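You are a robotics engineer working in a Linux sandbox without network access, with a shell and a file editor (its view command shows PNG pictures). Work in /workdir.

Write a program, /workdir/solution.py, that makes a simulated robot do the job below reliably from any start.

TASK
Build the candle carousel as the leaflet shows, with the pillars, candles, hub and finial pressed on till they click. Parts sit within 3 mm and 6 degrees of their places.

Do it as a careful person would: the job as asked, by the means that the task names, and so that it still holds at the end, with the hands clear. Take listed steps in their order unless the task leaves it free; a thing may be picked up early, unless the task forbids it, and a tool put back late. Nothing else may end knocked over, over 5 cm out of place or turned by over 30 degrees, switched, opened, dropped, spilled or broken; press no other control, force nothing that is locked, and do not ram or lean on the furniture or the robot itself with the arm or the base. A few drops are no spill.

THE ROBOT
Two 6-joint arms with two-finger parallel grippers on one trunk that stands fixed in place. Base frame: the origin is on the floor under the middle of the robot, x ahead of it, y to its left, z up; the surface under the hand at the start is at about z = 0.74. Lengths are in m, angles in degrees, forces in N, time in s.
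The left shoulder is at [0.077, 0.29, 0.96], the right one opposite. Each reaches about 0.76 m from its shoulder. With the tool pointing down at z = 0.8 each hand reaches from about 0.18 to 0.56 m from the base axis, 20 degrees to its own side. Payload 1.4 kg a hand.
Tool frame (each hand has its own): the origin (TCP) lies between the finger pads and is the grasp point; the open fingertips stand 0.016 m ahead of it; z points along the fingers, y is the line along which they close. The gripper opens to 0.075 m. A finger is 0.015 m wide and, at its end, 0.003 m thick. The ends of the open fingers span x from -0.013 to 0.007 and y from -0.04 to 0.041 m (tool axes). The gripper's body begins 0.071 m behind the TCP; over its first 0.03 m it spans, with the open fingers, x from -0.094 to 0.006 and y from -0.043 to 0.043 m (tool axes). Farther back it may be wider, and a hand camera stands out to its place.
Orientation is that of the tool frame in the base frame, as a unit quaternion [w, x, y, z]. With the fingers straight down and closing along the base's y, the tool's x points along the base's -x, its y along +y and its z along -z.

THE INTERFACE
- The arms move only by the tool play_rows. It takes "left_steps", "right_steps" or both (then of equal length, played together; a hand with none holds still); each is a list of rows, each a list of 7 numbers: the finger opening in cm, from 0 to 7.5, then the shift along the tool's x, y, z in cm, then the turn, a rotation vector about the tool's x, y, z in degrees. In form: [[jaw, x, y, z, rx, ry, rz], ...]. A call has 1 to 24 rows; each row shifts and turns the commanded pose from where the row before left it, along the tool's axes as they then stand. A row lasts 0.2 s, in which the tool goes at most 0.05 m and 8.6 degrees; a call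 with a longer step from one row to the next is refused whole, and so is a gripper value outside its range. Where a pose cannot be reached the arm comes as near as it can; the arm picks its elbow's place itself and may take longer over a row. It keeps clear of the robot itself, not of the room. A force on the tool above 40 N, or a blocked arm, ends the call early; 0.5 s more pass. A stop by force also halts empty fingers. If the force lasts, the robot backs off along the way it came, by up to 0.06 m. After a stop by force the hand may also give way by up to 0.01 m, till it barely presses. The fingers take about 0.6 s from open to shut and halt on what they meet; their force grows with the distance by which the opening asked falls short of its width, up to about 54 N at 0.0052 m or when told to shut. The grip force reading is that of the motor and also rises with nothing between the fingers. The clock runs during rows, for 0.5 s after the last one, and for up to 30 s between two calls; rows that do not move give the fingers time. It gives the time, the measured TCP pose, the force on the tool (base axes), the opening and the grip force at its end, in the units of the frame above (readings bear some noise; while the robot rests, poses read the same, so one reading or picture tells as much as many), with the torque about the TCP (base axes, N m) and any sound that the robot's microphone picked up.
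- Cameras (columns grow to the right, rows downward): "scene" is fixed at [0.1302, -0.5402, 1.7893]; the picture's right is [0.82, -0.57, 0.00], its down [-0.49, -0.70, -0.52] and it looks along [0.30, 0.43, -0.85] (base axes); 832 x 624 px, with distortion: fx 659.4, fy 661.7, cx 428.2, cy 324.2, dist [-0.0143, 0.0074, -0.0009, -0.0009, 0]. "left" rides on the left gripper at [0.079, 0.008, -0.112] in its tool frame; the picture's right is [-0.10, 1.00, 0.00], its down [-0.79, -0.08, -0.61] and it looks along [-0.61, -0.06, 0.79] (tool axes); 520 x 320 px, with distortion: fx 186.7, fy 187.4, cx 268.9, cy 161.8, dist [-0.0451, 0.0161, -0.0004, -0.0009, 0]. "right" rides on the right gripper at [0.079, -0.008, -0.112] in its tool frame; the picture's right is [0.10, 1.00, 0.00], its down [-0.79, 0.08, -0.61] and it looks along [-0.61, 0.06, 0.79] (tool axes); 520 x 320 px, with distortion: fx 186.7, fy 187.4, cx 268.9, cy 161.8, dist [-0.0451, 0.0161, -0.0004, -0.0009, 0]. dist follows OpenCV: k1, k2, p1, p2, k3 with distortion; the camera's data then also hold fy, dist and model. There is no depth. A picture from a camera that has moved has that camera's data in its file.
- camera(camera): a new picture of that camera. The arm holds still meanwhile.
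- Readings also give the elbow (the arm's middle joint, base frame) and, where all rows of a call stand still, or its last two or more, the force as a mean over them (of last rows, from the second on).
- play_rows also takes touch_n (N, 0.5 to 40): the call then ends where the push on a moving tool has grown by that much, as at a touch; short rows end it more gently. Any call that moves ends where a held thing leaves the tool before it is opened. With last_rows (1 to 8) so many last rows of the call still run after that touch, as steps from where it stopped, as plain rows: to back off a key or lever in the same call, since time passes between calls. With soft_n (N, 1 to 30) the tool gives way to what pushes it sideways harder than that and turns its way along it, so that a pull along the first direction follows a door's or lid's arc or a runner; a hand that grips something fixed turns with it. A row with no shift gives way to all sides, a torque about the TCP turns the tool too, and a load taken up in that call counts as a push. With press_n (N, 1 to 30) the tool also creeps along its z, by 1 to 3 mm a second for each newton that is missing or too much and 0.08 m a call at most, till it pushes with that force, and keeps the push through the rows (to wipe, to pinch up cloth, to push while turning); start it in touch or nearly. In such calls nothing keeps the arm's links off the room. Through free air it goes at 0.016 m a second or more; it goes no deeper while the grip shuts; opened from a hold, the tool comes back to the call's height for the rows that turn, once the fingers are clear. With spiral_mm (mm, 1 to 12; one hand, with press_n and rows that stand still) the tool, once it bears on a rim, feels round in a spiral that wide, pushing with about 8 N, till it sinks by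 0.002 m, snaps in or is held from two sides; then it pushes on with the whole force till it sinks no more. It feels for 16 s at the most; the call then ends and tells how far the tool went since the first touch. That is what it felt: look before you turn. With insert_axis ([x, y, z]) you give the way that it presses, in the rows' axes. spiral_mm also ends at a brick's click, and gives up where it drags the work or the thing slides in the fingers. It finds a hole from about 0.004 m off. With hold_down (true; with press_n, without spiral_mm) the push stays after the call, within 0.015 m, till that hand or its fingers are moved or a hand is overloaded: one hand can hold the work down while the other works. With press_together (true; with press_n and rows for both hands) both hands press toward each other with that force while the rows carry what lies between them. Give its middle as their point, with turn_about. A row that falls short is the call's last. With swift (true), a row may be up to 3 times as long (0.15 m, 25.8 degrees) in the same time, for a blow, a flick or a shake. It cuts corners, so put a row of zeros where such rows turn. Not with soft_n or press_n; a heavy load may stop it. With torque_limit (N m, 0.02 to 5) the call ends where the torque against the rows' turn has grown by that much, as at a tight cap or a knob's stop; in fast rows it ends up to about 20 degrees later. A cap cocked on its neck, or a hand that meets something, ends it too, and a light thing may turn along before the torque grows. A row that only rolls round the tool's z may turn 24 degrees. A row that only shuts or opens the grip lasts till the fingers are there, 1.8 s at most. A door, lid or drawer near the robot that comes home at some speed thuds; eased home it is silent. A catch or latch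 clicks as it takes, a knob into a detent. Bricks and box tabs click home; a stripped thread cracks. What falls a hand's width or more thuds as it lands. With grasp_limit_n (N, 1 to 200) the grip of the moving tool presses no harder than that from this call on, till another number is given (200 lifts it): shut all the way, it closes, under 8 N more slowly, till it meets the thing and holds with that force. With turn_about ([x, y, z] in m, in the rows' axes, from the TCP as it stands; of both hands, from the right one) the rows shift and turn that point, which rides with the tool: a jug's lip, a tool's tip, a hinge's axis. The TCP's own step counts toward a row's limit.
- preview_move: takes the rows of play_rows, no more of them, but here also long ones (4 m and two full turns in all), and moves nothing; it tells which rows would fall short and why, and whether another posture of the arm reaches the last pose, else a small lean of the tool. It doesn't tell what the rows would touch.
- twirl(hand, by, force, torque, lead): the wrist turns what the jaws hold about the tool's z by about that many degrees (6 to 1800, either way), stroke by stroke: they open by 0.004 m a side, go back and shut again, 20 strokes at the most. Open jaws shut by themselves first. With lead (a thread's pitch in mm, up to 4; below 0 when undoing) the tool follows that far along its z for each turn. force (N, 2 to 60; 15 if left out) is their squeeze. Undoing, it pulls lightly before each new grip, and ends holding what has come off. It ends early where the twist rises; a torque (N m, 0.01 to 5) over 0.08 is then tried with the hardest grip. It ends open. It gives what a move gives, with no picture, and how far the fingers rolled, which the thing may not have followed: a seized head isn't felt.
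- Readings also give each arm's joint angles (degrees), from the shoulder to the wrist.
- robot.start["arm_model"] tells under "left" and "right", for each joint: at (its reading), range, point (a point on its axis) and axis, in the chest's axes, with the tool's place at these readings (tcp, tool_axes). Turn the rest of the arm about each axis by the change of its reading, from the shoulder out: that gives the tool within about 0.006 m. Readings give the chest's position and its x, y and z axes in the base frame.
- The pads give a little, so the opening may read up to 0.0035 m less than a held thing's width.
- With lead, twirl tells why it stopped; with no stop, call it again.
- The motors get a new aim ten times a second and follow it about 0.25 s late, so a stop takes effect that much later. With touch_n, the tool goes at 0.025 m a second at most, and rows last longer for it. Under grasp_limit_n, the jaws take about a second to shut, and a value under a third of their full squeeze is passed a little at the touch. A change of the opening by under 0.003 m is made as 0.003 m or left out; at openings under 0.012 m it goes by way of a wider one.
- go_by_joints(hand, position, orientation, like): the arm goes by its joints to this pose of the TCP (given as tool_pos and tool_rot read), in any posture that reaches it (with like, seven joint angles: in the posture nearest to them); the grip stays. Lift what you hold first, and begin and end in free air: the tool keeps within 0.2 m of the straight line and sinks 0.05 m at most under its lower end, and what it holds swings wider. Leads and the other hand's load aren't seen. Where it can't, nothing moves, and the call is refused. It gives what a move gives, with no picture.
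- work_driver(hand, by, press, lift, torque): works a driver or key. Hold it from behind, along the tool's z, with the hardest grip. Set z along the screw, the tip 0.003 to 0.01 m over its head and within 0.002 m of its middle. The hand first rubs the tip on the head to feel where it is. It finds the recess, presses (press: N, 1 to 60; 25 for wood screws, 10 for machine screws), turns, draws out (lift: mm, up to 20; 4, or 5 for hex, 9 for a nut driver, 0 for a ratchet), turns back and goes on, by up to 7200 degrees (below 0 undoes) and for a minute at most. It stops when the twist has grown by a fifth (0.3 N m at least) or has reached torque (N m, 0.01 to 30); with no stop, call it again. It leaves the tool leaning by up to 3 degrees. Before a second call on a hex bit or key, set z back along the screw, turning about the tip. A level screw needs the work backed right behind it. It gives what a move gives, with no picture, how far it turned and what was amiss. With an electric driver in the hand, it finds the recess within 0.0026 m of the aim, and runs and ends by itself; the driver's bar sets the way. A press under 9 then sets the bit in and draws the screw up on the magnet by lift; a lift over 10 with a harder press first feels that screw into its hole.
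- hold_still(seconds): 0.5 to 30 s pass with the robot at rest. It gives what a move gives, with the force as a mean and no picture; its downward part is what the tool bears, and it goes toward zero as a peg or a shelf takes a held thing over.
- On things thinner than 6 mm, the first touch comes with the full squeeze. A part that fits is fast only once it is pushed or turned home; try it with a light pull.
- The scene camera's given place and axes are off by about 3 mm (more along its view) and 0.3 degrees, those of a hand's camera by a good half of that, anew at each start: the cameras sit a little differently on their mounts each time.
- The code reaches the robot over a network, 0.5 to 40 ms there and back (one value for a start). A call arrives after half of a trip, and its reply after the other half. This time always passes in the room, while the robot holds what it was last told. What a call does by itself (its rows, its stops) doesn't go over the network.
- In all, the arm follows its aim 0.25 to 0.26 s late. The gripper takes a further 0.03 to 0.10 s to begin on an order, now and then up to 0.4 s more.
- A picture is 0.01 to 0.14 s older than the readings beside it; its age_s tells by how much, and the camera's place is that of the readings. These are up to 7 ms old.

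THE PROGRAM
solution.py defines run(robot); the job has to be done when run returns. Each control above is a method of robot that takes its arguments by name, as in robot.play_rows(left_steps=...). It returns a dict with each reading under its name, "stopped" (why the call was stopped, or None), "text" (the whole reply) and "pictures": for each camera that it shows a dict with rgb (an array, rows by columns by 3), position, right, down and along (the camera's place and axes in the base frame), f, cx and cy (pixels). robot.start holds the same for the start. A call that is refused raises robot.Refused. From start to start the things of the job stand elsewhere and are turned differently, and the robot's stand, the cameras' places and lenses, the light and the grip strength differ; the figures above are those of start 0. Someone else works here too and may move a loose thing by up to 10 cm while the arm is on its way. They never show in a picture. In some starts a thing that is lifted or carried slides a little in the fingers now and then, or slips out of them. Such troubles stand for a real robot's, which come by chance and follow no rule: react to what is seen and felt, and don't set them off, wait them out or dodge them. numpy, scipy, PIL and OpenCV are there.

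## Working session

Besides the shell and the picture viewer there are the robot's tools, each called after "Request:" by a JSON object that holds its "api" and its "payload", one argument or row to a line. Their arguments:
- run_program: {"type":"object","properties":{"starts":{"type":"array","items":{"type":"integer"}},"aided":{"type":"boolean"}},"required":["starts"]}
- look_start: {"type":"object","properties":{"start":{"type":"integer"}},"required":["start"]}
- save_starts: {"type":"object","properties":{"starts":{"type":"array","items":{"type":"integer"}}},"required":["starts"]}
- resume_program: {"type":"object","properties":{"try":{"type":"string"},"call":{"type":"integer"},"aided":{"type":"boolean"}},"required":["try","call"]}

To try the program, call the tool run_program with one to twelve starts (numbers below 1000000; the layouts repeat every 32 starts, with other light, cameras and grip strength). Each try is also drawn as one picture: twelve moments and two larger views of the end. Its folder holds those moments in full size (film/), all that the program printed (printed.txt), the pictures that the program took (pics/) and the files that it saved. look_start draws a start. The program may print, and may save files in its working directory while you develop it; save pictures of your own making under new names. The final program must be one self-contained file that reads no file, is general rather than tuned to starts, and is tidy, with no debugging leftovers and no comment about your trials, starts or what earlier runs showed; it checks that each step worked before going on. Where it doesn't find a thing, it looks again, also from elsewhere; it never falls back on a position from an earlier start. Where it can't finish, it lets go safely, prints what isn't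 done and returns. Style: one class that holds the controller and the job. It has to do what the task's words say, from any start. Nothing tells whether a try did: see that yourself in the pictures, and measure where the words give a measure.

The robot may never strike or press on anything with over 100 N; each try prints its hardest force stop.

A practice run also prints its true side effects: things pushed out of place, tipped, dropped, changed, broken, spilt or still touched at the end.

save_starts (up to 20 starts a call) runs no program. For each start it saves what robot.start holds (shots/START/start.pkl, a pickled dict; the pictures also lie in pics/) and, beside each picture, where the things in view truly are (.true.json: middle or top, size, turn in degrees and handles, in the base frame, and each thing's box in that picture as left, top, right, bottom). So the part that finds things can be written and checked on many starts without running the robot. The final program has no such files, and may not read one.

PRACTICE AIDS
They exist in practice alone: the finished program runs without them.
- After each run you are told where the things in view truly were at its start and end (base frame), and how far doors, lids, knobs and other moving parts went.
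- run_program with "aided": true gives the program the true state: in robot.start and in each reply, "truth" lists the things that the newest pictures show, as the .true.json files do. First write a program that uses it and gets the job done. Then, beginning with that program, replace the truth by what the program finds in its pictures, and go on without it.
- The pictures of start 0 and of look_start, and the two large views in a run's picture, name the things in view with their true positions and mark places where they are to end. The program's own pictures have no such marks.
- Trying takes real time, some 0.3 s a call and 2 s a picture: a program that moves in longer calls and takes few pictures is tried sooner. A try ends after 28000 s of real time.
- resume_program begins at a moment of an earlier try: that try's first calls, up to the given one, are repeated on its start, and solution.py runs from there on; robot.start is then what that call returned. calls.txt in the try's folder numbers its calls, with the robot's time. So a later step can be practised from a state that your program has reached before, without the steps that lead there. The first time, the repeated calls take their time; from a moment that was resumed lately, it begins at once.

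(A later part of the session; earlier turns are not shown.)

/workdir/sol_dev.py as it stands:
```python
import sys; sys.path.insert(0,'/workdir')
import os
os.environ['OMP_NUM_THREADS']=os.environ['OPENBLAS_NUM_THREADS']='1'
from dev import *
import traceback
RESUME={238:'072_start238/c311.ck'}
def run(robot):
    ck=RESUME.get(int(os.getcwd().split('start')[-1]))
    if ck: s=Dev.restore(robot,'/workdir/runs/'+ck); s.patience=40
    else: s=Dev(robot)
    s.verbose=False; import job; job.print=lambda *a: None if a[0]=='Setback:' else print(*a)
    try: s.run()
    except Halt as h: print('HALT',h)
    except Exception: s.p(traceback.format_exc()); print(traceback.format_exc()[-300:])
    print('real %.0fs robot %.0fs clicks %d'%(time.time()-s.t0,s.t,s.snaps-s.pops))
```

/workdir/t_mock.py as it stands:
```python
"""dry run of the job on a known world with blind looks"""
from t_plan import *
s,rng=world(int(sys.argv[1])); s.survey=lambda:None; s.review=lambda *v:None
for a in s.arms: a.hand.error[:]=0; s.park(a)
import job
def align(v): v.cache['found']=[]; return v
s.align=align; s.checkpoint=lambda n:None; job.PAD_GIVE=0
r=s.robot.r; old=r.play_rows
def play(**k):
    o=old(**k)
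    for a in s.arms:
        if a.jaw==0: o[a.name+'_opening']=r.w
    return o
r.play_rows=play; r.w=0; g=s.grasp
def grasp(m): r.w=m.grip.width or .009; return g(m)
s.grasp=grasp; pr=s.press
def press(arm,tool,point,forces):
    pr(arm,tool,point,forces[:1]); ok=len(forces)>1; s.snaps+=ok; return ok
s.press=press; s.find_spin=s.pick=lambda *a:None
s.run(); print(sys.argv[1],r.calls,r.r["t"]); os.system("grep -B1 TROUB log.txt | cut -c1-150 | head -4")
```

Request:
{"api": "resume_program", "payload": {
  "try": "072_start238",
  "call": 311,
  "aided": true
}}

```text
start 238: the program ran to its end; ended at 889 s after 224 calls; force stops 0; side effects: none; picture: runs/073_start238/film.png
truly, at the start (base frame, m): carousel base middle [0.44, 0.01, 0.756], turned -97.0 degrees; turntable middle [0.263, -0.421, 0.83], turned -94.0 degrees; fir tree middle [0.58, -0.206, 0.771], turned 12.0 degrees; fir tree middle [0.521, -0.218, 0.771], turned -1.0 degrees; fir tree middle [0.448, -0.452, 0.771], turned -40.0 degrees; three-armed yoke middle [0.624, -0.359, 0.752], turned -126.0 degrees; vane middle [0.387, 0.406, 0.751], turned 97.0 degrees; vane middle [0.376, 0.244, 0.762], turned 93.0 degrees; vane middle [0.569, 0.472, 0.747], turned 44.0 degrees; vane middle [0.718, 0.391, 0.747], turned 159.0 degrees; vane middle [0.556, 0.279, 0.767], turned -1.0 degrees; vane middle [0.555, 0.204, 0.767], turned -1.0 degrees; pillar middle [0.457, -0.195, 0.825], turned -107.0 degrees; candle middle [0.404, -0.179, 0.783], turned -107.0 degrees; pillar middle [0.442, -0.245, 0.825], turned -107.0 degrees; candle middle [0.389, -0.229, 0.783], turned -107.0 degrees
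truly, at the end (base frame, m): carousel base middle [0.44, 0.01, 0.756], turned -97.0 degrees; turntable middle [0.44, 0.01, 0.844], turned 167.0 degrees; fir tree middle [0.465, -0.013, 0.801], turned -174.0 degrees; fir tree middle [0.447, 0.044, 0.801], turned -121.0 degrees; fir tree middle [0.407, 0.0, 0.801], turned -40.0 degrees; three-armed yoke middle [0.624, -0.359, 0.752], turned -126.0 degrees; vane middle [0.387, 0.406, 0.751], turned 97.0 degrees; vane middle [0.297, 0.138, 0.747], turned 89.0 degrees; vane middle [0.569, 0.472, 0.747], turned 44.0 degrees; vane middle [0.396, 0.544, 0.747], turned 145.0 degrees; vane middle [0.555, 0.279, 0.767], turned -1.0 degrees; vane middle [0.553, 0.204, 0.767], turned -1.0 degrees; pillar middle [0.396, -0.048, 0.823], turned -79.0 degrees; candle middle [0.343, 0.022, 0.797], turned -85.0 degrees; pillar middle [0.411, 0.077, 0.823], turned -99.0 degrees; candle middle [0.478, -0.08, 0.797], turned -54.0 degrees
HALT ('STEP', 'yoke')
real 264s robot 889s clicks 6
```

```bash
cd /workdir && grep -E "LOOK.*left|MOVE|TROUBLE|STEP" runs/073_start238/log.txt | cut -c1-170 | head -60; sed -n 722,745p runs/072_start251/log.txt | cut -c1-200;  sed -n 320,345p runs/072_start256/log.txt | cut -c1-200
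```

```text
[547]    STEP pillar
[547]    MOVE pillar right cost 0.5 from [ 442.9 -243.5  749.2] to ('base', array([413.5,  78.6, 746.8])) grip [ 0.  0. 85.] [ 0.6  0.  -0.8]    [0. 1. 0.]
[604]    STEP pillar
[604]    MOVE pillar right cost 0.4 from [ 458.  -194.   748.9] to ('base', array([397.9, -47. , 747.2])) grip [ 0.  0. 85.] [ 0.8  0.  -0.6]    [0. 1. 0.]
[665]    STEP candle
[665]    MOVE candle left cost 0.9 from [ 375.4 -277.4  745.4] to ('base', array([501.4,  89.6, 759.2])) grip [ 0.  0. 45.] [ 0.8  0.  -0.6]    [0. 1. 0.]
[682] LOOK 103 left moved [ 1.4 -0.2 -0.6  0.4 -1.   0.1] 0.31s rack 0.01/217 bloc 0.23/134 yoke 0.10/121 cand 0.14/50 cand 0.02/78 cand 0.02/98
[682] LOOK 103 left moved [ 0.1 -0.   0.1  0.   0.  -0. ] 0.32s rack 0.00/250 yoke 0.12/157 bloc 0.23/113 cand 0.54/56 cand 0.53/76
[682]    TROUBLE the candle lies otherwise than expected
[682]    STEP candle
[682]    MOVE candle left cost 0.7 from [ 405.3 -177.9  745.3] to ('base', array([501.3,  89.6, 759.2])) grip [ 0.  0. 45.] [ 0.6  0.  -0.8]    [0. 1. 0.]
[690] LOOK 105 left moved [ 0.3  0.1 -0.5  0.  -0.6 -0.1] 0.38s leaf 0.34/128 base 0.04/137 pill 0.12/46 rack 0.02/362 yoke 0.12/96 bloc 0.33/107 cand 0.01/64 cand 0.04/4
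[690] LOOK 105 left moved [ 0.  0.  0. -0. -0. -0.] 0.40s pill 0.12/46 leaf 0.34/128 base 0.04/135 rack 0.02/375 yoke 0.13/108
[690]    TROUBLE the candle lies otherwise than expected
[690]    STEP candle
[707] LOOK 108 left moved [ 1.3 10.5 -2.3  2.7  3.   4.7] 1.01s 
[712] LOOK 109 left moved [ 1.  -2.5 -1.4  1.1  0.7 -0.4] 0.94s 
[718] LOOK 110 left moved [ 8.3 -3.2 -1.4 -0.6 -0.2  0.4] 0.26s 
[722] LOOK 111 left moved [ 1.6 -2.5  0.6 -0.3 -0.3 -0.1] 0.39s 
[744]    STEP candle
[744]    MOVE candle left cost 1.2 from [ 375.4 -277.4  745.8] to ('base', array([501.3,  89.5, 759.2])) grip [ 0.  0. 57.] [ 0.8  0.  -0.6]    [0. 1. 0.]
[755] LOOK 117 left moved [ 1.3  3.2 -2.9  0.4 -0.5  0.2] 0.40s 
[757] LOOK 118 left moved [ 0.4  1.  -0.8  0.1 -0.2  0.1] 0.32s 
[766] LOOK 119 left moved [-1.   0.7 -2.6  0.2  0.2 -0.1] 0.21s cand 0.84/70 cand 0.23/31
[772] LOOK 120 left moved [ 1.2  0.6  0.  -0.1  0.1  0.4] 0.47s cand 0.84/71
[774] LOOK 122 left moved [-0.3 -0.1 -0.6 -0.   0.1 -0.1] 0.56s cand 0.85/71
[790] LOOK 123 left moved [-0.7 -1.5 -0.8 -0.1  0.2 -0.3] 0.58s 
[790]    STEP candle
[790]    MOVE candle right cost 0.6 from [ 390.8 -228.3  746.1] to ('base', array([480.1, -79.4, 759.7])) grip [ 0.  0. 45.] [ 0.5  0.  -0.9]    [0. 1. 0.]
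[837]    STEP candle
[837]    MOVE candle right cost 0.6 from [ 405.6 -178.5  745.5] to ('base', array([344.6,  23.5, 759.6])) grip [ 0.  0. 45.] [ 0.5  0.  -0.9]    [0. 1. 0.]
[889]    STEP yoke
[1540]    push 2.5 [ 0.7 -2.  -1.1] 0
[1542] LOOK 217 left moved [-0.1  0.1 -0.6  0.1 -0.  -0.1] 1.65s yoke 0.45/139
[1542]    RELEASED vane 0.80/62 [ 0.5 -0.1 -0.4] tilt 2.5

[1542] CHECKPOINT c1013 call 1013 real 2117 robot 927
[1542]    STEP finial
[1542] LOOK 218 scene moved [-0. -0. -0.  0. -0.  0.] 1.91s tree 0.00/18 pill 0.46/28 yoke 0.47/115 hub 0.07/38 vane 0.19/73
[1542]    pick turntable [0. 0. 0. 0. 0. 0.] 18.5 0 27
[1542] LOOK 218 scene moved [ 0. -0. -0.  0.  0.  0.] 0.73s tree 0.00/18 pill 0.46/28 yoke 0.46/117 hub 0.08/38 vane 0.19/73
[1542]    GONE? vane 0.19/73 0.04 [431.3  25.1 961.4]
[1542]    MOVE finial left cost 12.0 from [ 271.2 -125.6  748.5] to ('table', array([283.8, 522.6, 747.8])) grip [ 0.  0. 20.] [-1.   0.  -0.2]    [0. 1. 0.]
[1542]    withdraw [False  True  True  True] [ 12.4  10.1 -59.8  22.4]
[1560]    TROUBLE no clear way for the left arm

[1560] CHECKPOINT c1017 call 1017 real 2139 robot 934
[1560]    STEP finial
[1560] LOOK 219 scene moved [ 0. -0.  0.  0.  0.  0.] 1.71s pill 0.48/41 yoke 0.48/109 hub 0.09/32 vane 0.33/43
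[1560]    MOVE finial right cost 10.7 from [ 271.2 -125.6  748.5] to ('table', array([ 445.3, -437.9,  747.8])) grip [ 0.  0. 20.] [0.9 0.  0.3]    [0. 1. 0.]
[1606] LOOK 220 right moved [ 0.6 -1.  -0.4  0.   0.  -0.1] 0.48s 
[1606]    confirm finial 0.82/57 True [-0.2 -0.1 -0.1] [ 0. -0. -0.]
[1609] LOOK 221 right moved [ 0.2  0.1  0.1 -0.1  0.  -0.1] 0.87s 
[1613]    shut 17.5 18.6 [0.6 0.5 0. ]
[1615] LOOK 222 right moved [ 0.1 -0.5 -0.3  0.  -0.1 -0.1] 0.59s turn 0.54/20 pill 0.52/23 fini 0.63/50
[1615]    load 0.63/50
[552]    RELEASED candle 0.80/68 [0. 0. 2.] tilt 0.1

[552] CHECKPOINT c412 call 412 real 624 robot 317
[552]    STEP candle
[552] LOOK 94 scene moved [ 0. -0. -0.  0.  0.  0.] 0.93s 
[552]    DOUBT finial 0.54/15 0.18 0.83 [ 260.2 -138.3  749.2]
[552]    SEARCH candle [ 349.4 -165.2  740. ] right
[552]    withdraw [False  True  True  True] [26.  28.2 25.7 23. ]
[568] LOOK 95 right moved [ 0.6  0.4 -1.1  0.2  0.1  0. ] 1.77s 
[568]    SIGHT candle 0.78 new [ 364.6 -196.7  746.1] True 
[568]    TROUBLE the hands cannot get at the candle

[568] CHECKPOINT c418 call 418 real 646 robot 322
[568]    STEP candle
[568] LOOK 96 scene moved [ 0. -0. -0.  0.  0.  0.] 1.10s base 0.28/57 pill 0.14/33
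[568]    DOUBT base 0.28/57 0.03 0.49 [498.3  94.9 740.3]
[568]    DOUBT finial 0.60/16 0.35 0.83 [ 260.2 -138.2  749.2]
[568]    MOVE candle left cost 0.6 from [ 364.6 -196.7  746.1] to ('base', array([400.3,  99.2, 760. ])) grip [ 0.  0. 45.] [ 0.8  0.  -0.6]    [0. 1. 0.]
[583] LOOK 97 left moved [-1.2 -0.9  0.7 -0.  -0.1 -0.2] 0.53s 
[583]    DOUBT candle 0.78/68 0.51 0.77 [ 364.6 -196.8  746.3]
[583]    SIGHT candle 0.82 was 0.78 [ 364.7 -196.7  746.3] True [ 0.1  0.  -0. ]
[583]    confirm candle 0.78/68 True [ 0.  -0.1  0.2] [-0.1 -0.1  0.1]
[585] LOOK 98 left moved [-0.4 -0.5  0.9 -0.1 -0.2  0. ] 0.28s 
[587]    shut 12.7 13.8 [-0.1 -1.   0.5]
[594] LOOK 99 left moved [ 0.5  0.7 -2.   0.3  0.1  0.2] 0.21s cand 0.84/56
[594]    DRAWN rack 0.90/206 [ 3.5 -3.5 32.8] [-1.  -0.5  0.6]
```

```bash
cd /workdir && grep -n "candle\|rack" runs/072_start256/log.txt | sed -n 1,40p | cut -c1-210; echo; sed -n 376,392p runs/072_start240/log.txt | cut -c1-260; echo; sed -n 308,330p runs/072_start239/log.txt | cut -c1-260; echo; sed -n 700,722p runs/072_start256/log.txt | cut -c1-260
```

```text
11:[0]    SIGHT candle 0.84 new [ 349.9 -164.6  746.5] False 
26:[23]    SIGHT rack 0.65 new [ 365.7 -144.2  740. ] False 
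31:[23]    DOUBT candle 0.52/44 0.05 0.83 [ 349.3 -165.1  746.5]
32:[23]    SIGHT candle 0.86 new [367.7 -92.3 746. ] True 
33:[23]    SIGHT candle 0.85 new [ 365.7 -144.2  746. ] True 
69:[99]    DOUBT rack 0.59/148 0.33 0.94 [ 365.6 -144.5  740. ]
87:[122]    DOUBT candle 0.17/22 0.12 0.13 [ 365.7 -144.6  746.1]
143:[206]    DOUBT rack 0.60/147 0.33 0.94 [ 365.8 -144.5  740. ]
156:[228]    DOUBT rack 0.59/148 0.33 0.94 [ 365.8 -144.5  740. ]
189:[294]    DRAWN rack 0.83/490 [ 4.2 -2.4 33. ] [-0.7 -0.7  0.4]
215:[349]    DRAWN rack 0.83/372 [ 5.7 -0.5 33.2] [-0.8 -0.8  0.5]
230:[376]    DOUBT candle 0.39/32 0.25 0.30 [ 366.  -144.7  746.4]
243:[395]    DRAWN rack 0.79/332 [ 4.3 -3.3 33.4] [-1.  -0.8  0.3]
265:[433]    STEP candle
270:[433]    MOVE candle left cost 0.7 from [368.2 -93.1 746.3] to ('base', array([551.4, 178. , 758.8])) grip [ 0.  0. 45.] [ 0.5  0.  -0.9]    [0. 1. 0.]
272:[440]    confirm candle 0.80/65 True [ 0.2  0.2 -0. ] [-0.   0.1  0.1]
276:[455]    DRAWN rack 0.93/431 [ 4.4 -1.9 29.4] [-0.7 -0.4  0.2]
293:[497]    RELEASED candle 0.77/68 [-0.   0.   0.4] tilt 0.1
298:[497]    STEP candle
301:[497]    MOVE candle right cost 1.2 from [ 366.6 -144.8  746.5] to ('base', array([544. ,   7.7, 759.4])) grip [ 0.  0. 45.] [ 0.6  0.  -0.8]    [0. 1. 0.]
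303:[511]    confirm candle 0.69/63 True [-0.  -0.  -0.1] [ 0.1 -0.1  0. ]
307:[522]    DRAWN rack 0.86/328 [ 0.6  1.4 31.1] [ 0.3 -0.7  0.4]
320:[552]    RELEASED candle 0.80/68 [0. 0. 2.] tilt 0.1
323:[552]    STEP candle
326:[552]    SEARCH candle [ 349.4 -165.2  740. ] right
329:[568]    SIGHT candle 0.78 new [ 364.6 -196.7  746.1] True 
330:[568]    TROUBLE the hands cannot get at the candle
333:[568]    STEP candle
337:[568]    MOVE candle left cost 0.6 from [ 364.6 -196.7  746.1] to ('base', array([400.3,  99.2, 760. ])) grip [ 0.  0. 45.] [ 0.8  0.  -0.6]    [0. 1. 0.]
339:[583]    DOUBT candle 0.78/68 0.51 0.77 [ 364.6 -196.8  746.3]
340:[583]    SIGHT candle 0.82 was 0.78 [ 364.7 -196.7  746.3] True [ 0.1  0.  -0. ]
341:[583]    confirm candle 0.78/68 True [ 0.  -0.1  0.2] [-0.1 -0.1  0.1]
345:[594]    DRAWN rack 0.90/206 [ 3.5 -3.5 32.8] [-1.  -0.5  0.6]
359:[622]    RELEASED candle 0.74/70 [-0.  -0.   0.2] tilt 0.1

[675]    STEP hub
[675] LOOK 110 scene moved [ 0.1 -0.   0.   0.   0.  -0. ] 2.49s rack 0.51/255
[675]    DOUBT rack 0.51/255 0.23 1.00 [ 416.7 -227.2  739.5]
[675]    MOVE hub left cost 1.0 from [355.   81.5 739.9] to ('turntable', array([530.9,  23.9, 931. ])) grip [ 0.  0. 20.] [ 0.6  0.  -0.8]    [0. 1. 0.]
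[689] LOOK 111 left moved [ 0.3  1.  -0.  -0.   0.   0.1] 0.95s hub 0.01/166 fing 0.54/107
[689]    DOUBT hub 0.01/166 -0.91 1.00 [355.   81.5 739.9]
[689]    confirm hub 0.01/166 False [-0. -0. -0.] [ 0. -0.  0.]
[689]    TROUBLE the hub lies otherwise than expected

[689] CHECKPOINT c488 call 488 real 742 robot 389
[689]    STEP hub
[689] LOOK 112 scene moved [ 0.1 -0.   0.   0.   0.   0. ] 0.83s 
[689]    SIGHT hub 1.17 new [359.3  -9.8 739.9] False 
[689]    MOVE hub left cost 1.0 from [359.3  -9.9 739.9] to ('turntable', array([531.1,  23.9, 931.1])) grip [ 0.  0. 20.] [ 0.6  0.  -0.8]    [0. 1. 0.]
[694] LOOK 113 left moved [ 0.2  0.3  0.2 -0.   0.1 -0.2] 0.57s fing 0.39/107
[694]    confirm hub 0.85/175 True [-0.3 -0.  -0. ] [-0.  -0.   0.1]
[696] LOOK 114 left moved [ 0.1  0.6 -0.4  0.1 -0.  -0. ] 0.47s fing 0.42/107

[572] CHECKPOINT c390 call 390 real 667 robot 321
[572]    STEP candle
[572] LOOK 98 scene moved [ 0. -0.  0.  0.  0.  0.] 2.60s 
[572]    DOUBT candle 0.57/17 0.50 0.67 [ 349.9 -315.9  746. ]
[572]    SIGHT candle 0.79 was 0.57 [ 357.6 -333.7  764.7] False [  7.7 -17.8  18.6]
[572]    MOVE candle right cost 3.5 from [ 357.6 -333.2  764.4] to ('base', array([415.8,  36.2, 759.3])) grip [ 0.  0. 45.] [ 0.9  0.  -0.5]    [0. 1. 0.]
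[582] LOOK 99 right moved [-0.6  0.1 -0.   0.   0.   0. ] 0.98s pill 0.47/25 cand 0.16/74
[582]    DOUBT candle 0.16/74 -0.27 0.84 [ 356.8 -333.4  766.2]
[582]    SIGHT candle 0.81 was 0.16 [ 349.9 -316.   745.6] True [ -6.9  17.4 -20.7]
[582]    confirm candle 0.16/74 True [ -7.7  17.3 -18.9] [83.  31.7  0.2]
[582] LOOK 99 right moved [-0. -0.  0.  0.  0.  0.] 1.05s pill 0.47/25
[582] WHY lowest 15.1 slack [-34. -37. -34.] [-30.9 -33.8 -30.9] table [ 7.6 17.6 40. ] [] [ 354.2 -327.3  795.4] [-0.31, 0.81, -0.5] [-0.94, -0.35, 0.0]
[582]    TROUBLE the candle lies otherwise than expected

[582] CHECKPOINT c395 call 395 real 682 robot 329
[582]    STEP candle
[582] LOOK 100 scene moved [ 0. -0.  0.  0.  0.  0.] 1.44s cand 0.33/19
[582]    DOUBT candle 0.33/19 0.31 0.65 [ 349.9 -315.9  745.6]
[582]    MOVE candle right cost 0.6 from [ 349.9 -315.9  745.6] to ('base', array([415.7,  36.3, 759.4])) grip [ 0.  0. 45.] [ 0.3  0.  -0.9]    [0. 1. 0.]
[590] LOOK 101 right moved [-0.   0.5  0.1 -0.  -0.   0.2] 1.54s 
[590]    confirm candle 0.85/54 True [0.  0.1 0. ] [ 0.  0. -0.]
[592] LOOK 102 right moved [-0.4 -1.3 -0.3  0.   0.1 -0.3] 1.37s cand 0.39/33
[597]    shut 12.6 13.8 [-0.2 -0.4  0.5]

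[1349]    STEP finial
[1349] LOOK 214 scene moved [ 0. -0. -0.  0.  0.  0.] 2.58s pill 0.54/51 tray 0.52/275
[1349]    DOUBT tray 0.52/275 0.33 1.00 [407.5 383.8 739.7]
[1349]    DOUBT block 0.00/15 -0.04 1.00 [ 393.5 -318.6  740.1]
[1349]    MOVE finial left cost 3.9 from [287.4  51.6 747.8] to ('hub', array([498.9,  95.1, 959.5])) grip [ 0.  0. 20.] [ 0.8  0.  -0.6]    [0. 1. 0.]
[1374] LOOK 215 left moved [ 0.  -0.1  0.2 -0.1  0.1  0.2] 1.00s fini 0.00/43
[1374]    DOUBT finial 0.00/43 -1.00 1.00 [287.4  51.7 747.8]
[1374]    SIGHT finial 1.07 was 0.00 [317.  -41.5 748.1] False [ 29.7 -93.2   0.3]
[1374]    confirm finial 0.00/43 True [ 29.5 -93.3   0.4] [-0.4 -0.2  1.7]
[1374] LOOK 215 left moved [0. 0. 0. 0. 0. 0.] 0.46s 
[1374] WHY lowest 19.6 slack [-13.1  -9.3 -13.1] [-12.8  -8.7 -12.8] table [ 4.7 37.1 40. ] [([0.48, 0.092, 0.96], [-4.8, -5.5, -12.2])] [317.  -15.9 761.5] [-0.01, -0.58, -0.81] [-1.0, 0.0, 0.0]
[1374]    TROUBLE the finial lies otherwise than expected

[1374] CHECKPOINT c895 call 895 real 1944 robot 1123
[1374]    STEP finial
[1374] LOOK 216 scene moved [-0. -0. -0.  0. -0.  0.] 3.82s pill 0.52/50
[1374]    DOUBT block 0.00/15 -0.04 1.00 [ 393.5 -318.6  740.1]
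[1374]    MOVE finial right cost 6.3 from [316.9 -41.6 748.5] to ('hub', array([498.9,  95.1, 959.5])) grip [ 0.  0. 20.] [ 0.9  0.  -0.3]    [0. 1. 0.]
[1401] LOOK 217 right moved [-2.1  1.7 -0.2  0.2  0.2  0.2] 0.94s 
[1401]    confirm finial 0.79/40 True [-0. -0. -0.] [-0.  -0.  -0.1]
[1404] LOOK 218 right moved [ 0.2 -0.9  0.1 -0.1  0.1 -0. ] 0.70s fini 0.54/56
[1408]    shut 17.5 18.6 [ 0.2 -0.9 -1.6]
[1410] LOOK 219 right moved [-0.1  0.2 -0.4 -0.1 -0.1  0.1] 2.72s fini 0.81/39
```

```bash
cd /workdir && export OMP_NUM_THREADS=1 && sed -i "s/^RESUME=.*/RESUME={}/" sol_dev.py && sed -i "s/^MAXTROUBLE,MAXREAL,STOPAT=.*/MAXTROUBLE,MAXREAL,STOPAT=36,3600,()/" dev.py && cp sol_dev.py solution.py && python3 finalize.py; wc -l final.py; cp final.py final_v73.py; cp -r src src_v73; timeout 300 python3 t_mock.py 2 2>&1 | tail -3
```

```text
unused names []
2786 lines; over 120: 1 over 130: 0
2786 final.py
Not done: 1 x turntable not built in, 3 x tree not built in, 3 x pillar not built in, 3 x candle not built in, 1 x yoke not built in, 1 x hub not built in, 6 x vane not built in, 1 x finial not built in
2 2 7.800000000000001
```

Request:
{"api": "run_program", "payload": {
  "starts": [270,257,259,260,262,264,267,269],
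  "aided": true
}}

```text
start 270: the program ran to its end; ended at 1524 s after 1110 calls; force stops 0; side effects: none; picture: runs/074_start270/film.png
truly, at the start (base frame, m): carousel base middle [0.44, 0.01, 0.756], turned -97.0 degrees; turntable middle [0.263, -0.421, 0.83], turned -94.0 degrees; fir tree middle [0.58, -0.206, 0.771], turned 12.0 degrees; fir tree middle [0.521, -0.218, 0.771], turned -1.0 degrees; fir tree middle [0.448, -0.452, 0.771], turned -40.0 degrees; three-armed yoke middle [0.624, -0.359, 0.752], turned -126.0 degrees; vane middle [0.387, 0.406, 0.751], turned 97.0 degrees; vane middle [0.376, 0.244, 0.762], turned 93.0 degrees; vane middle [0.569, 0.472, 0.747], turned 44.0 degrees; vane middle [0.717, 0.389, 0.747], turned 158.0 degrees; vane middle [0.556, 0.279, 0.767], turned -1.0 degrees; vane middle [0.555, 0.204, 0.767], turned -1.0 degrees; pillar middle [0.457, -0.195, 0.825], turned -107.0 degrees; candle middle [0.404, -0.179, 0.783], turned -107.0 degrees; pillar middle [0.442, -0.245, 0.825], turned -107.0 degrees; candle middle [0.389, -0.229, 0.783], turned -107.0 degrees
truly, at the end (base frame, m): carousel base middle [0.437, 0.009, 0.756], turned -98.0 degrees; turntable middle [0.437, 0.009, 0.844], turned 116.0 degrees; fir tree middle [0.467, 0.024, 0.801], turned 163.0 degrees; fir tree middle [0.435, -0.025, 0.801], turned -51.0 degrees; fir tree middle [0.408, 0.028, 0.801], turned -79.0 degrees; three-armed yoke middle [0.455, 0.007, 0.901], turned -98.0 degrees; vane middle [0.372, 0.038, 0.962], turned 156.0 degrees; vane middle [0.43, 0.08, 0.962], turned 96.0 degrees; vane middle [0.444, -0.061, 0.962], turned -84.0 degrees; vane middle [0.38, -0.032, 0.962], turned -144.0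 degrees; vane middle [0.494, 0.051, 0.962], turned 36.0 degrees; vane middle [0.502, -0.02, 0.962], turned -24.0 degrees; pillar middle [0.409, 0.077, 0.823], turned -87.0 degrees; candle middle [0.34, 0.023, 0.797], turned -81.0 degrees; pillar middle [0.392, -0.048, 0.823], turned -75.0 degrees; candle middle [0.497, 0.086, 0.797], turned -123.0 degrees
All parts are built in.
real 1470s robot 1524s clicks 8

start 257: the program ran to its end; ended at 1342 s after 979 calls; force stops 0; side effects: none; picture: runs/074_start257/film.png
truly, at the start (base frame, m): carousel base middle [0.461, 0.112, 0.756], turned -83.0 degrees; turntable middle [0.363, -0.421, 0.83], turned 88.0 degrees; fir tree middle [0.464, -0.14, 0.771], turned 153.0 degrees; fir tree middle [0.223, -0.295, 0.771], turned 89.0 degrees; fir tree middle [0.376, -0.248, 0.751], turned -176.0 degrees; three-armed yoke middle [0.627, -0.281, 0.752], turned 162.0 degrees; vane middle [0.299, 0.59, 0.747], turned -158.0 degrees; vane middle [0.34, 0.39, 0.767], turned 0.0 degrees; vane middle [0.202, 0.334, 0.747], turned -82.0 degrees; vane middle [0.574, 0.587, 0.747], turned 143.0 degrees; vane middle [0.601, 0.389, 0.747], turned 17.0 degrees; vane middle [0.49, 0.315, 0.767], turned 0.0 degrees; pillar middle [0.386, -0.059, 0.825], turned -88.0 degrees; candle middle [0.331, -0.06, 0.783], turned -88.0 degrees; pillar middle [0.387, -0.111, 0.825], turned -88.0 degrees; candle middle [0.332, -0.112, 0.783], turned -88.0 degrees
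truly, at the end (base frame, m): carousel base middle [0.461, 0.112, 0.756], turned -83.0 degrees; turntable middle [0.461, 0.112, 0.844], turned 77.0 degrees; fir tree middle [0.451, 0.145, 0.801], turned -33.0 degrees; fir tree middle [0.438, 0.087, 0.801], turned -19.0 degrees; three-armed yoke middle [0.454, 0.095, 0.901], turned 157.0 degrees; vane middle [0.395, 0.14, 0.961], turned 158.0 degrees; vane middle [0.451, 0.183, 0.962], turned 98.0 degrees; vane middle [0.404, 0.069, 0.962], turned -142.0 degrees; vane middle [0.517, 0.156, 0.962], turned 38.0 degrees; vane middle [0.526, 0.085, 0.962], turned -22.0 degrees; vane middle [0.47, 0.042, 0.962], turned -82.0 degrees; pillar middle [0.417, 0.171, 0.823], turned -78.0 degrees; candle middle [0.499, 0.202, 0.797], turned -33.0 degrees; pillar middle [0.533, 0.121, 0.823], turned -171.0 degrees; candle middle [0.364, 0.1, 0.797], turned -62.0 degrees; pillar middle [0.432, 0.045, 0.823], turned -59.0 degrees
All parts are built in.
real 1301s robot 1342s clicks 8

start 259: the program ran to its end; ended at 1917 s after 1478 calls; force stops 0; side effects: none; picture: runs/074_start259/film.png
truly, at the start (base frame, m): carousel base middle [0.561, 0.004, 0.756], turned -88.0 degrees; turntable middle [0.413, -0.47, 0.83], turned 81.0 degrees; fir tree middle [0.56, -0.161, 0.771], turned 166.0 degrees; fir tree middle [0.619, -0.203, 0.771], turned -131.0 degrees; fir tree middle [0.311, -0.231, 0.771], turned -164.0 degrees; three-armed yoke middle [0.668, -0.379, 0.752], turned -84.0 degrees; vane middle [0.446, 0.421, 0.751], turned 84.0 degrees; vane middle [0.345, 0.231, 0.747], turned 107.0 degrees; vane middle [0.44, 0.215, 0.767], turned 0.0 degrees; vane middle [0.59, 0.365, 0.767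], turned 0.0 degrees; vane middle [0.712, 0.231, 0.747], turned 56.0 degrees; vane middle [0.718, 0.464, 0.747], turned 130.0 degrees; pillar middle [0.468, -0.183, 0.825], turned -100.0 degrees; candle middle [0.414, -0.174, 0.783], turned -100.0 degrees; pillar middle [0.46, -0.235, 0.825], turned -100.0 degrees; candle middle [0.406, -0.225, 0.783], turned -100.0 degrees
truly, at the end (base frame, m): carousel base middle [0.562, 0.006, 0.756], turned -89.0 degrees; turntable middle [0.562, 0.006, 0.844], turned 60.0 degrees; fir tree middle [0.532, -0.011, 0.801], turned 62.0 degrees; fir tree middle [0.562, 0.04, 0.801], turned 67.0 degrees; fir tree middle [0.591, -0.012, 0.801], turned 92.0 degrees; three-armed yoke middle [0.58, 0.006, 0.901], turned -89.0 degrees; vane middle [0.632, 0.011, 0.962], turned 4.0 degrees; vane middle [0.593, 0.07, 0.962], turned 64.0 degrees; vane middle [0.531, -0.058, 0.962], turned -116.0 degrees; vane middle [0.601, -0.053, 0.962], turned -56.0 degrees; vane middle [0.522, 0.065, 0.962], turned 124.0 degrees; vane middle [0.491, 0.001, 0.962], turned -176.0 degrees; pillar middle [0.635, 0.007, 0.823], turned -141.0 degrees; candle middle [0.464, 0.003, 0.797], turned -81.0 degrees; pillar middle [0.524, 0.068, 0.823], turned -98.0 degrees; candle middle [0.613, -0.078, 0.797], turned -49.0 degrees
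All parts are built in.
real 1758s robot 1917s clicks 8

start 260: the program ran to its end; ended at 1269 s after 959 calls; force stops 0; side effects: none; picture: runs/074_start260/film.png
truly, at the start (base frame, m): carousel base middle [0.505, 0.009, 0.756], turned -95.0 degrees; turntable middle [0.433, -0.53, 0.83], turned -122.0 degrees; fir tree middle [0.638, -0.242, 0.771], turned 84.0 degrees; fir tree middle [0.355, -0.104, 0.752], turned 1.0 degrees; fir tree middle [0.319, -0.215, 0.771], turned 107.0 degrees; three-armed yoke middle [0.651, -0.385, 0.752], turned -78.0 degrees; vane middle [0.342, 0.392, 0.755], turned -64.0 degrees; vane middle [0.44, 0.29, 0.767], turned 0.0 degrees; vane middle [0.44, 0.215, 0.767], turned 0.0 degrees; vane middle [0.431, 0.429, 0.751], turned 80.0 degrees; vane middle [0.755, 0.37, 0.747], turned 43.0 degrees; vane middle [0.681, 0.059, 0.747], turned -83.0 degrees; pillar middle [0.473, -0.178, 0.825], turned -90.0 degrees; candle middle [0.418, -0.178, 0.783], turned -90.0 degrees; pillar middle [0.473, -0.23, 0.825], turned -90.0 degrees; candle middle [0.418, -0.23, 0.783], turned -90.0 degrees
truly, at the end (base frame, m): carousel base middle [0.506, 0.009, 0.756], turned -95.0 degrees; turntable middle [0.506, 0.009, 0.844], turned 123.0 degrees; fir tree middle [0.508, -0.025, 0.801], turned 144.0 degrees; fir tree middle [0.476, 0.024, 0.801], turned -64.0 degrees; fir tree middle [0.534, 0.027, 0.802], turned -97.0 degrees; three-armed yoke middle [0.498, 0.025, 0.901], turned 25.0 degrees; vane middle [0.485, -0.059, 0.962], turned -107.0 degrees; vane middle [0.526, 0.077, 0.962], turned 73.0 degrees; vane middle [0.457, 0.06, 0.962], turned 133.0 degrees; vane middle [0.437, -0.008,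 0.961], turned -167.0 degrees; vane middle [0.574, 0.025, 0.962], turned 13.0 degrees; vane middle [0.554, -0.043, 0.962], turned -47.0 degrees; pillar middle [0.578, 0.002, 0.823], turned -15.0 degrees; candle middle [0.562, 0.089, 0.797], turned -100.0 degrees; pillar middle [0.475, 0.075, 0.823], turned -95.0 degrees; candle middle [0.547, -0.08, 0.797], turned -35.0 degrees
All parts are built in.
real 1192s robot 1269s clicks 8

start 262: the program ran to its end; ended at 1165 s after 810 calls; force stops 0; side effects: none; picture: runs/074_start262/film.png
truly, at the start (base frame, m): carousel base middle [0.409, 0.116, 0.756], turned -88.0 degrees; turntable middle [0.249, -0.38, 0.83], turned -160.0 degrees; fir tree middle [0.424, -0.086, 0.771], turned 174.0 degrees; fir tree middle [0.52, -0.143, 0.771], turned -56.0 degrees; fir tree middle [0.212, -0.134, 0.771], turned -46.0 degrees; three-armed yoke middle [0.515, -0.316, 0.752], turned 64.0 degrees; vane middle [0.34, 0.465, 0.767], turned 0.0 degrees; vane middle [0.222, 0.13, 0.747], turned -95.0 degrees; vane middle [0.363, 0.384, 0.755], turned 38.0 degrees; vane middle [0.49, 0.465, 0.767], turned 0.0 degrees; vane middle [0.401, 0.579, 0.747], turned 156.0 degrees; vane middle [0.567, 0.291, 0.747], turned -13.0 degrees; pillar middle [0.373, -0.078, 0.825], turned -90.0 degrees; candle middle [0.318, -0.078, 0.783], turned -90.0 degrees; pillar middle [0.373, -0.13, 0.825], turned -90.0 degrees; candle middle [0.318, -0.13, 0.783], turned -90.0 degrees
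truly, at the end (base frame, m): carousel base middle [0.409, 0.116, 0.756], turned -87.0 degrees; turntable middle [0.409, 0.116, 0.844], turned -130.0 degrees; fir tree middle [0.383, 0.138, 0.802], turned -54.0 degrees; fir tree middle [0.441, 0.128, 0.801], turned -140.0 degrees; fir tree middle [0.403, 0.083, 0.801], turned -106.0 degrees; three-armed yoke middle [0.401, 0.1, 0.901], turned 153.0 degrees; vane middle [0.455, 0.17, 0.962], turned 50.0 degrees; vane middle [0.479, 0.104, 0.961], turned -10.0 degrees; vane middle [0.433, 0.049, 0.962], turned -70.0 degrees; vane middle [0.364, 0.062, 0.962], turned -130.0 degrees; vane middle [0.34, 0.129, 0.962], turned 170.0 degrees; vane middle [0.386, 0.183, 0.962], turned 110.0 degrees; pillar middle [0.376, 0.051, 0.823], turned -72.0 degrees; candle middle [0.462, 0.033, 0.797], turned -77.0 degrees; pillar middle [0.482, 0.119, 0.823], turned 157.0 degrees; candle middle [0.455, 0.203, 0.797], turned -98.0 degrees
All parts are built in.
real 1143s robot 1164s clicks 8

start 264: the program ran to its end; ended at 1480 s after 986 calls; force stops 0; side effects: none; picture: runs/074_start264/film.png
truly, at the start (base frame, m): carousel base middle [0.409, 0.11, 0.756], turned -87.0 degrees; turntable middle [0.362, -0.447, 0.83], turned -131.0 degrees; fir tree middle [0.215, -0.084, 0.771], turned -114.0 degrees; fir tree middle [0.212, -0.282, 0.771], turned 27.0 degrees; fir tree middle [0.451, -0.139, 0.771], turned 135.0 degrees; three-armed yoke middle [0.587, -0.309, 0.752], turned -16.0 degrees; vane middle [0.415, 0.561, 0.747], turned -106.0 degrees; vane middle [0.34, 0.39, 0.767], turned 0.0 degrees; vane middle [0.34, 0.315, 0.767], turned 0.0 degrees; vane middle [0.203, 0.335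, 0.744], turned -66.0 degrees; vane middle [0.573, 0.487, 0.747], turned 62.0 degrees; vane middle [0.628, 0.299, 0.747], turned 39.0 degrees; pillar middle [0.38, -0.099, 0.825], turned -87.0 degrees; candle middle [0.325, -0.103, 0.783], turned -87.0 degrees; pillar middle [0.383, -0.151, 0.825], turned -87.0 degrees; candle middle [0.328, -0.154, 0.783], turned -87.0 degrees
truly, at the end (base frame, m): carousel base middle [0.409, 0.11, 0.756], turned -87.0 degrees; turntable middle [0.409, 0.11, 0.844], turned -120.0 degrees; fir tree middle [0.438, 0.127, 0.801], turned -160.0 degrees; fir tree middle [0.409, 0.076, 0.802], turned -75.0 degrees; fir tree middle [0.379, 0.127, 0.801], turned -60.0 degrees; three-armed yoke middle [0.399, 0.126, 0.901], turned 33.0 degrees; vane middle [0.391, 0.178, 0.962], turned 105.0 degrees; vane middle [0.459, 0.16, 0.961], turned 45.0 degrees; vane middle [0.477, 0.092, 0.962], turned -15.0 degrees; vane middle [0.34, 0.128, 0.962], turned 165.0 degrees; vane middle [0.427, 0.042, 0.962], turned -75.0 degrees; vane middle [0.359, 0.06, 0.962], turned -135.0 degrees; pillar middle [0.376, 0.045, 0.823], turned -67.0 degrees; candle middle [0.453, 0.198, 0.797], turned -99.0 degrees; pillar middle [0.482, 0.114, 0.823], turned -172.0 degrees; candle middle [0.311, 0.104, 0.797], turned -71.0 degrees
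All parts are built in.
real 1422s robot 1480s clicks 8

start 267: the program ran to its end; ended at 1323 s after 978 calls; force stops 0; side effects: none; picture: runs/074_start267/film.png
truly, at the start (base frame, m): carousel base middle [0.452, -0.009, 0.756], turned -92.0 degrees; turntable middle [0.304, -0.522, 0.83], turned -47.0 degrees; fir tree middle [0.518, -0.167, 0.771], turned 15.0 degrees; fir tree middle [0.266, -0.02, 0.771], turned -155.0 degrees; fir tree middle [0.429, -0.208, 0.771], turned -52.0 degrees; three-armed yoke middle [0.51, -0.384, 0.752], turned 82.0 degrees; vane middle [0.286, 0.484, 0.747], turned -151.0 degrees; vane middle [0.201, 0.336, 0.744], turned 54.0 degrees; vane middle [0.36, 0.222, 0.761], turned 171.0 degrees; vane middle [0.623, 0.313, 0.747], turned -146.0 degrees; vane middle [0.472, 0.366, 0.754], turned 100.0 degrees; vane middle [0.569, 0.17, 0.747], turned 6.0 degrees; pillar middle [0.347, -0.184, 0.825], turned -88.0 degrees; candle middle [0.292, -0.186, 0.783], turned -88.0 degrees; pillar middle [0.348, -0.236, 0.825], turned -88.0 degrees; candle middle [0.293, -0.238, 0.783], turned -88.0 degrees
truly, at the end (base frame, m): carousel base middle [0.453, -0.009, 0.756], turned -92.0 degrees; turntable middle [0.452, -0.009, 0.844], turned 11.0 degrees; fir tree middle [0.478, 0.013, 0.801], turned -176.0 degrees; fir tree middle [0.459, -0.043, 0.802], turned 89.0 degrees; fir tree middle [0.42, 0.002, 0.802], turned 148.0 degrees; three-armed yoke middle [0.443, -0.024, 0.901], turned 148.0 degrees; vane middle [0.461, -0.079, 0.962], turned -84.0 degrees; vane middle [0.445, 0.061, 0.962], turned 96.0 degrees; vane middle [0.51, 0.033, 0.962], turned 36.0 degrees; vane middle [0.396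, -0.051, 0.962], turned -144.0 degrees; vane middle [0.518, -0.037, 0.962], turned -24.0 degrees; vane middle [0.388, 0.019, 0.962], turned 156.0 degrees; pillar middle [0.419, 0.056, 0.823], turned -75.0 degrees; candle middle [0.505, 0.074, 0.797], turned -81.0 degrees; pillar middle [0.414, -0.071, 0.823], turned -80.0 degrees; candle middle [0.355, -0.005, 0.797], turned -60.0 degrees
All parts are built in.
real 1388s robot 1323s clicks 8

start 269: the program ran to its end; ended at 1358 s after 930 calls; force stops 0; side effects: carousel rails tipped; picture: runs/074_start269/film.png
truly, at the start (base frame, m): carousel base middle [0.425, 0.043, 0.756], turned -90.0 degrees; turntable middle [0.331, -0.455, 0.83], turned -10.0 degrees; fir tree middle [0.441, -0.329, 0.771], turned -126.0 degrees; fir tree middle [0.444, -0.218, 0.771], turned 25.0 degrees; fir tree middle [0.24, 0.073, 0.771], turned 130.0 degrees; three-armed yoke middle [0.574, -0.23, 0.752], turned 97.0 degrees; vane middle [0.393, 0.505, 0.747], turned 11.0 degrees; vane middle [0.34, 0.34, 0.767], turned 0.0 degrees; vane middle [0.227, 0.33, 0.747], turned 77.0 degrees; vane middle [0.581, 0.507, 0.747], turned 110.0 degrees; vane middle [0.579, 0.319, 0.747], turned 0.0 degrees; vane middle [0.549, 0.224, 0.747], turned -3.0 degrees; pillar middle [0.35, -0.124, 0.825], turned -84.0 degrees; candle middle [0.296, -0.129, 0.783], turned -84.0 degrees; pillar middle [0.356, -0.176, 0.825], turned -84.0 degrees; candle middle [0.301, -0.181, 0.783], turned -84.0 degrees
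truly, at the end (base frame, m): carousel base middle [0.417, 0.038, 0.756], turned -86.0 degrees; turntable middle [0.417, 0.038, 0.844], turned 9.0 degrees; fir tree middle [0.443, 0.06, 0.801], turned 16.0 degrees; fir tree middle [0.422, 0.005, 0.802], turned -32.0 degrees; fir tree middle [0.385, 0.05, 0.802], turned 5.0 degrees; three-armed yoke middle [0.409, 0.023, 0.901], turned 154.0 degrees; vane middle [0.487, 0.025, 0.962], turned -11.0 degrees; vane middle [0.463, 0.092, 0.961], turned 49.0 degrees; vane middle [0.348, 0.052, 0.962], turned 169.0 degrees; vane middle [0.394, 0.105, 0.962], turned 109.0 degrees; vane middle [0.371, -0.015, 0.962], turned -131.0 degrees; vane middle [0.44, -0.029, 0.962], turned -71.0 degrees; pillar middle [0.49, 0.043, 0.823], turned -97.0 degrees; candle middle [0.461, 0.126, 0.797], turned -96.0 degrees; pillar middle [0.377, 0.099, 0.823], turned -54.0 degrees; candle middle [0.319, 0.032, 0.797], turned -70.0 degrees
All parts are built in.
real 1337s robot 1358s clicks 8
```

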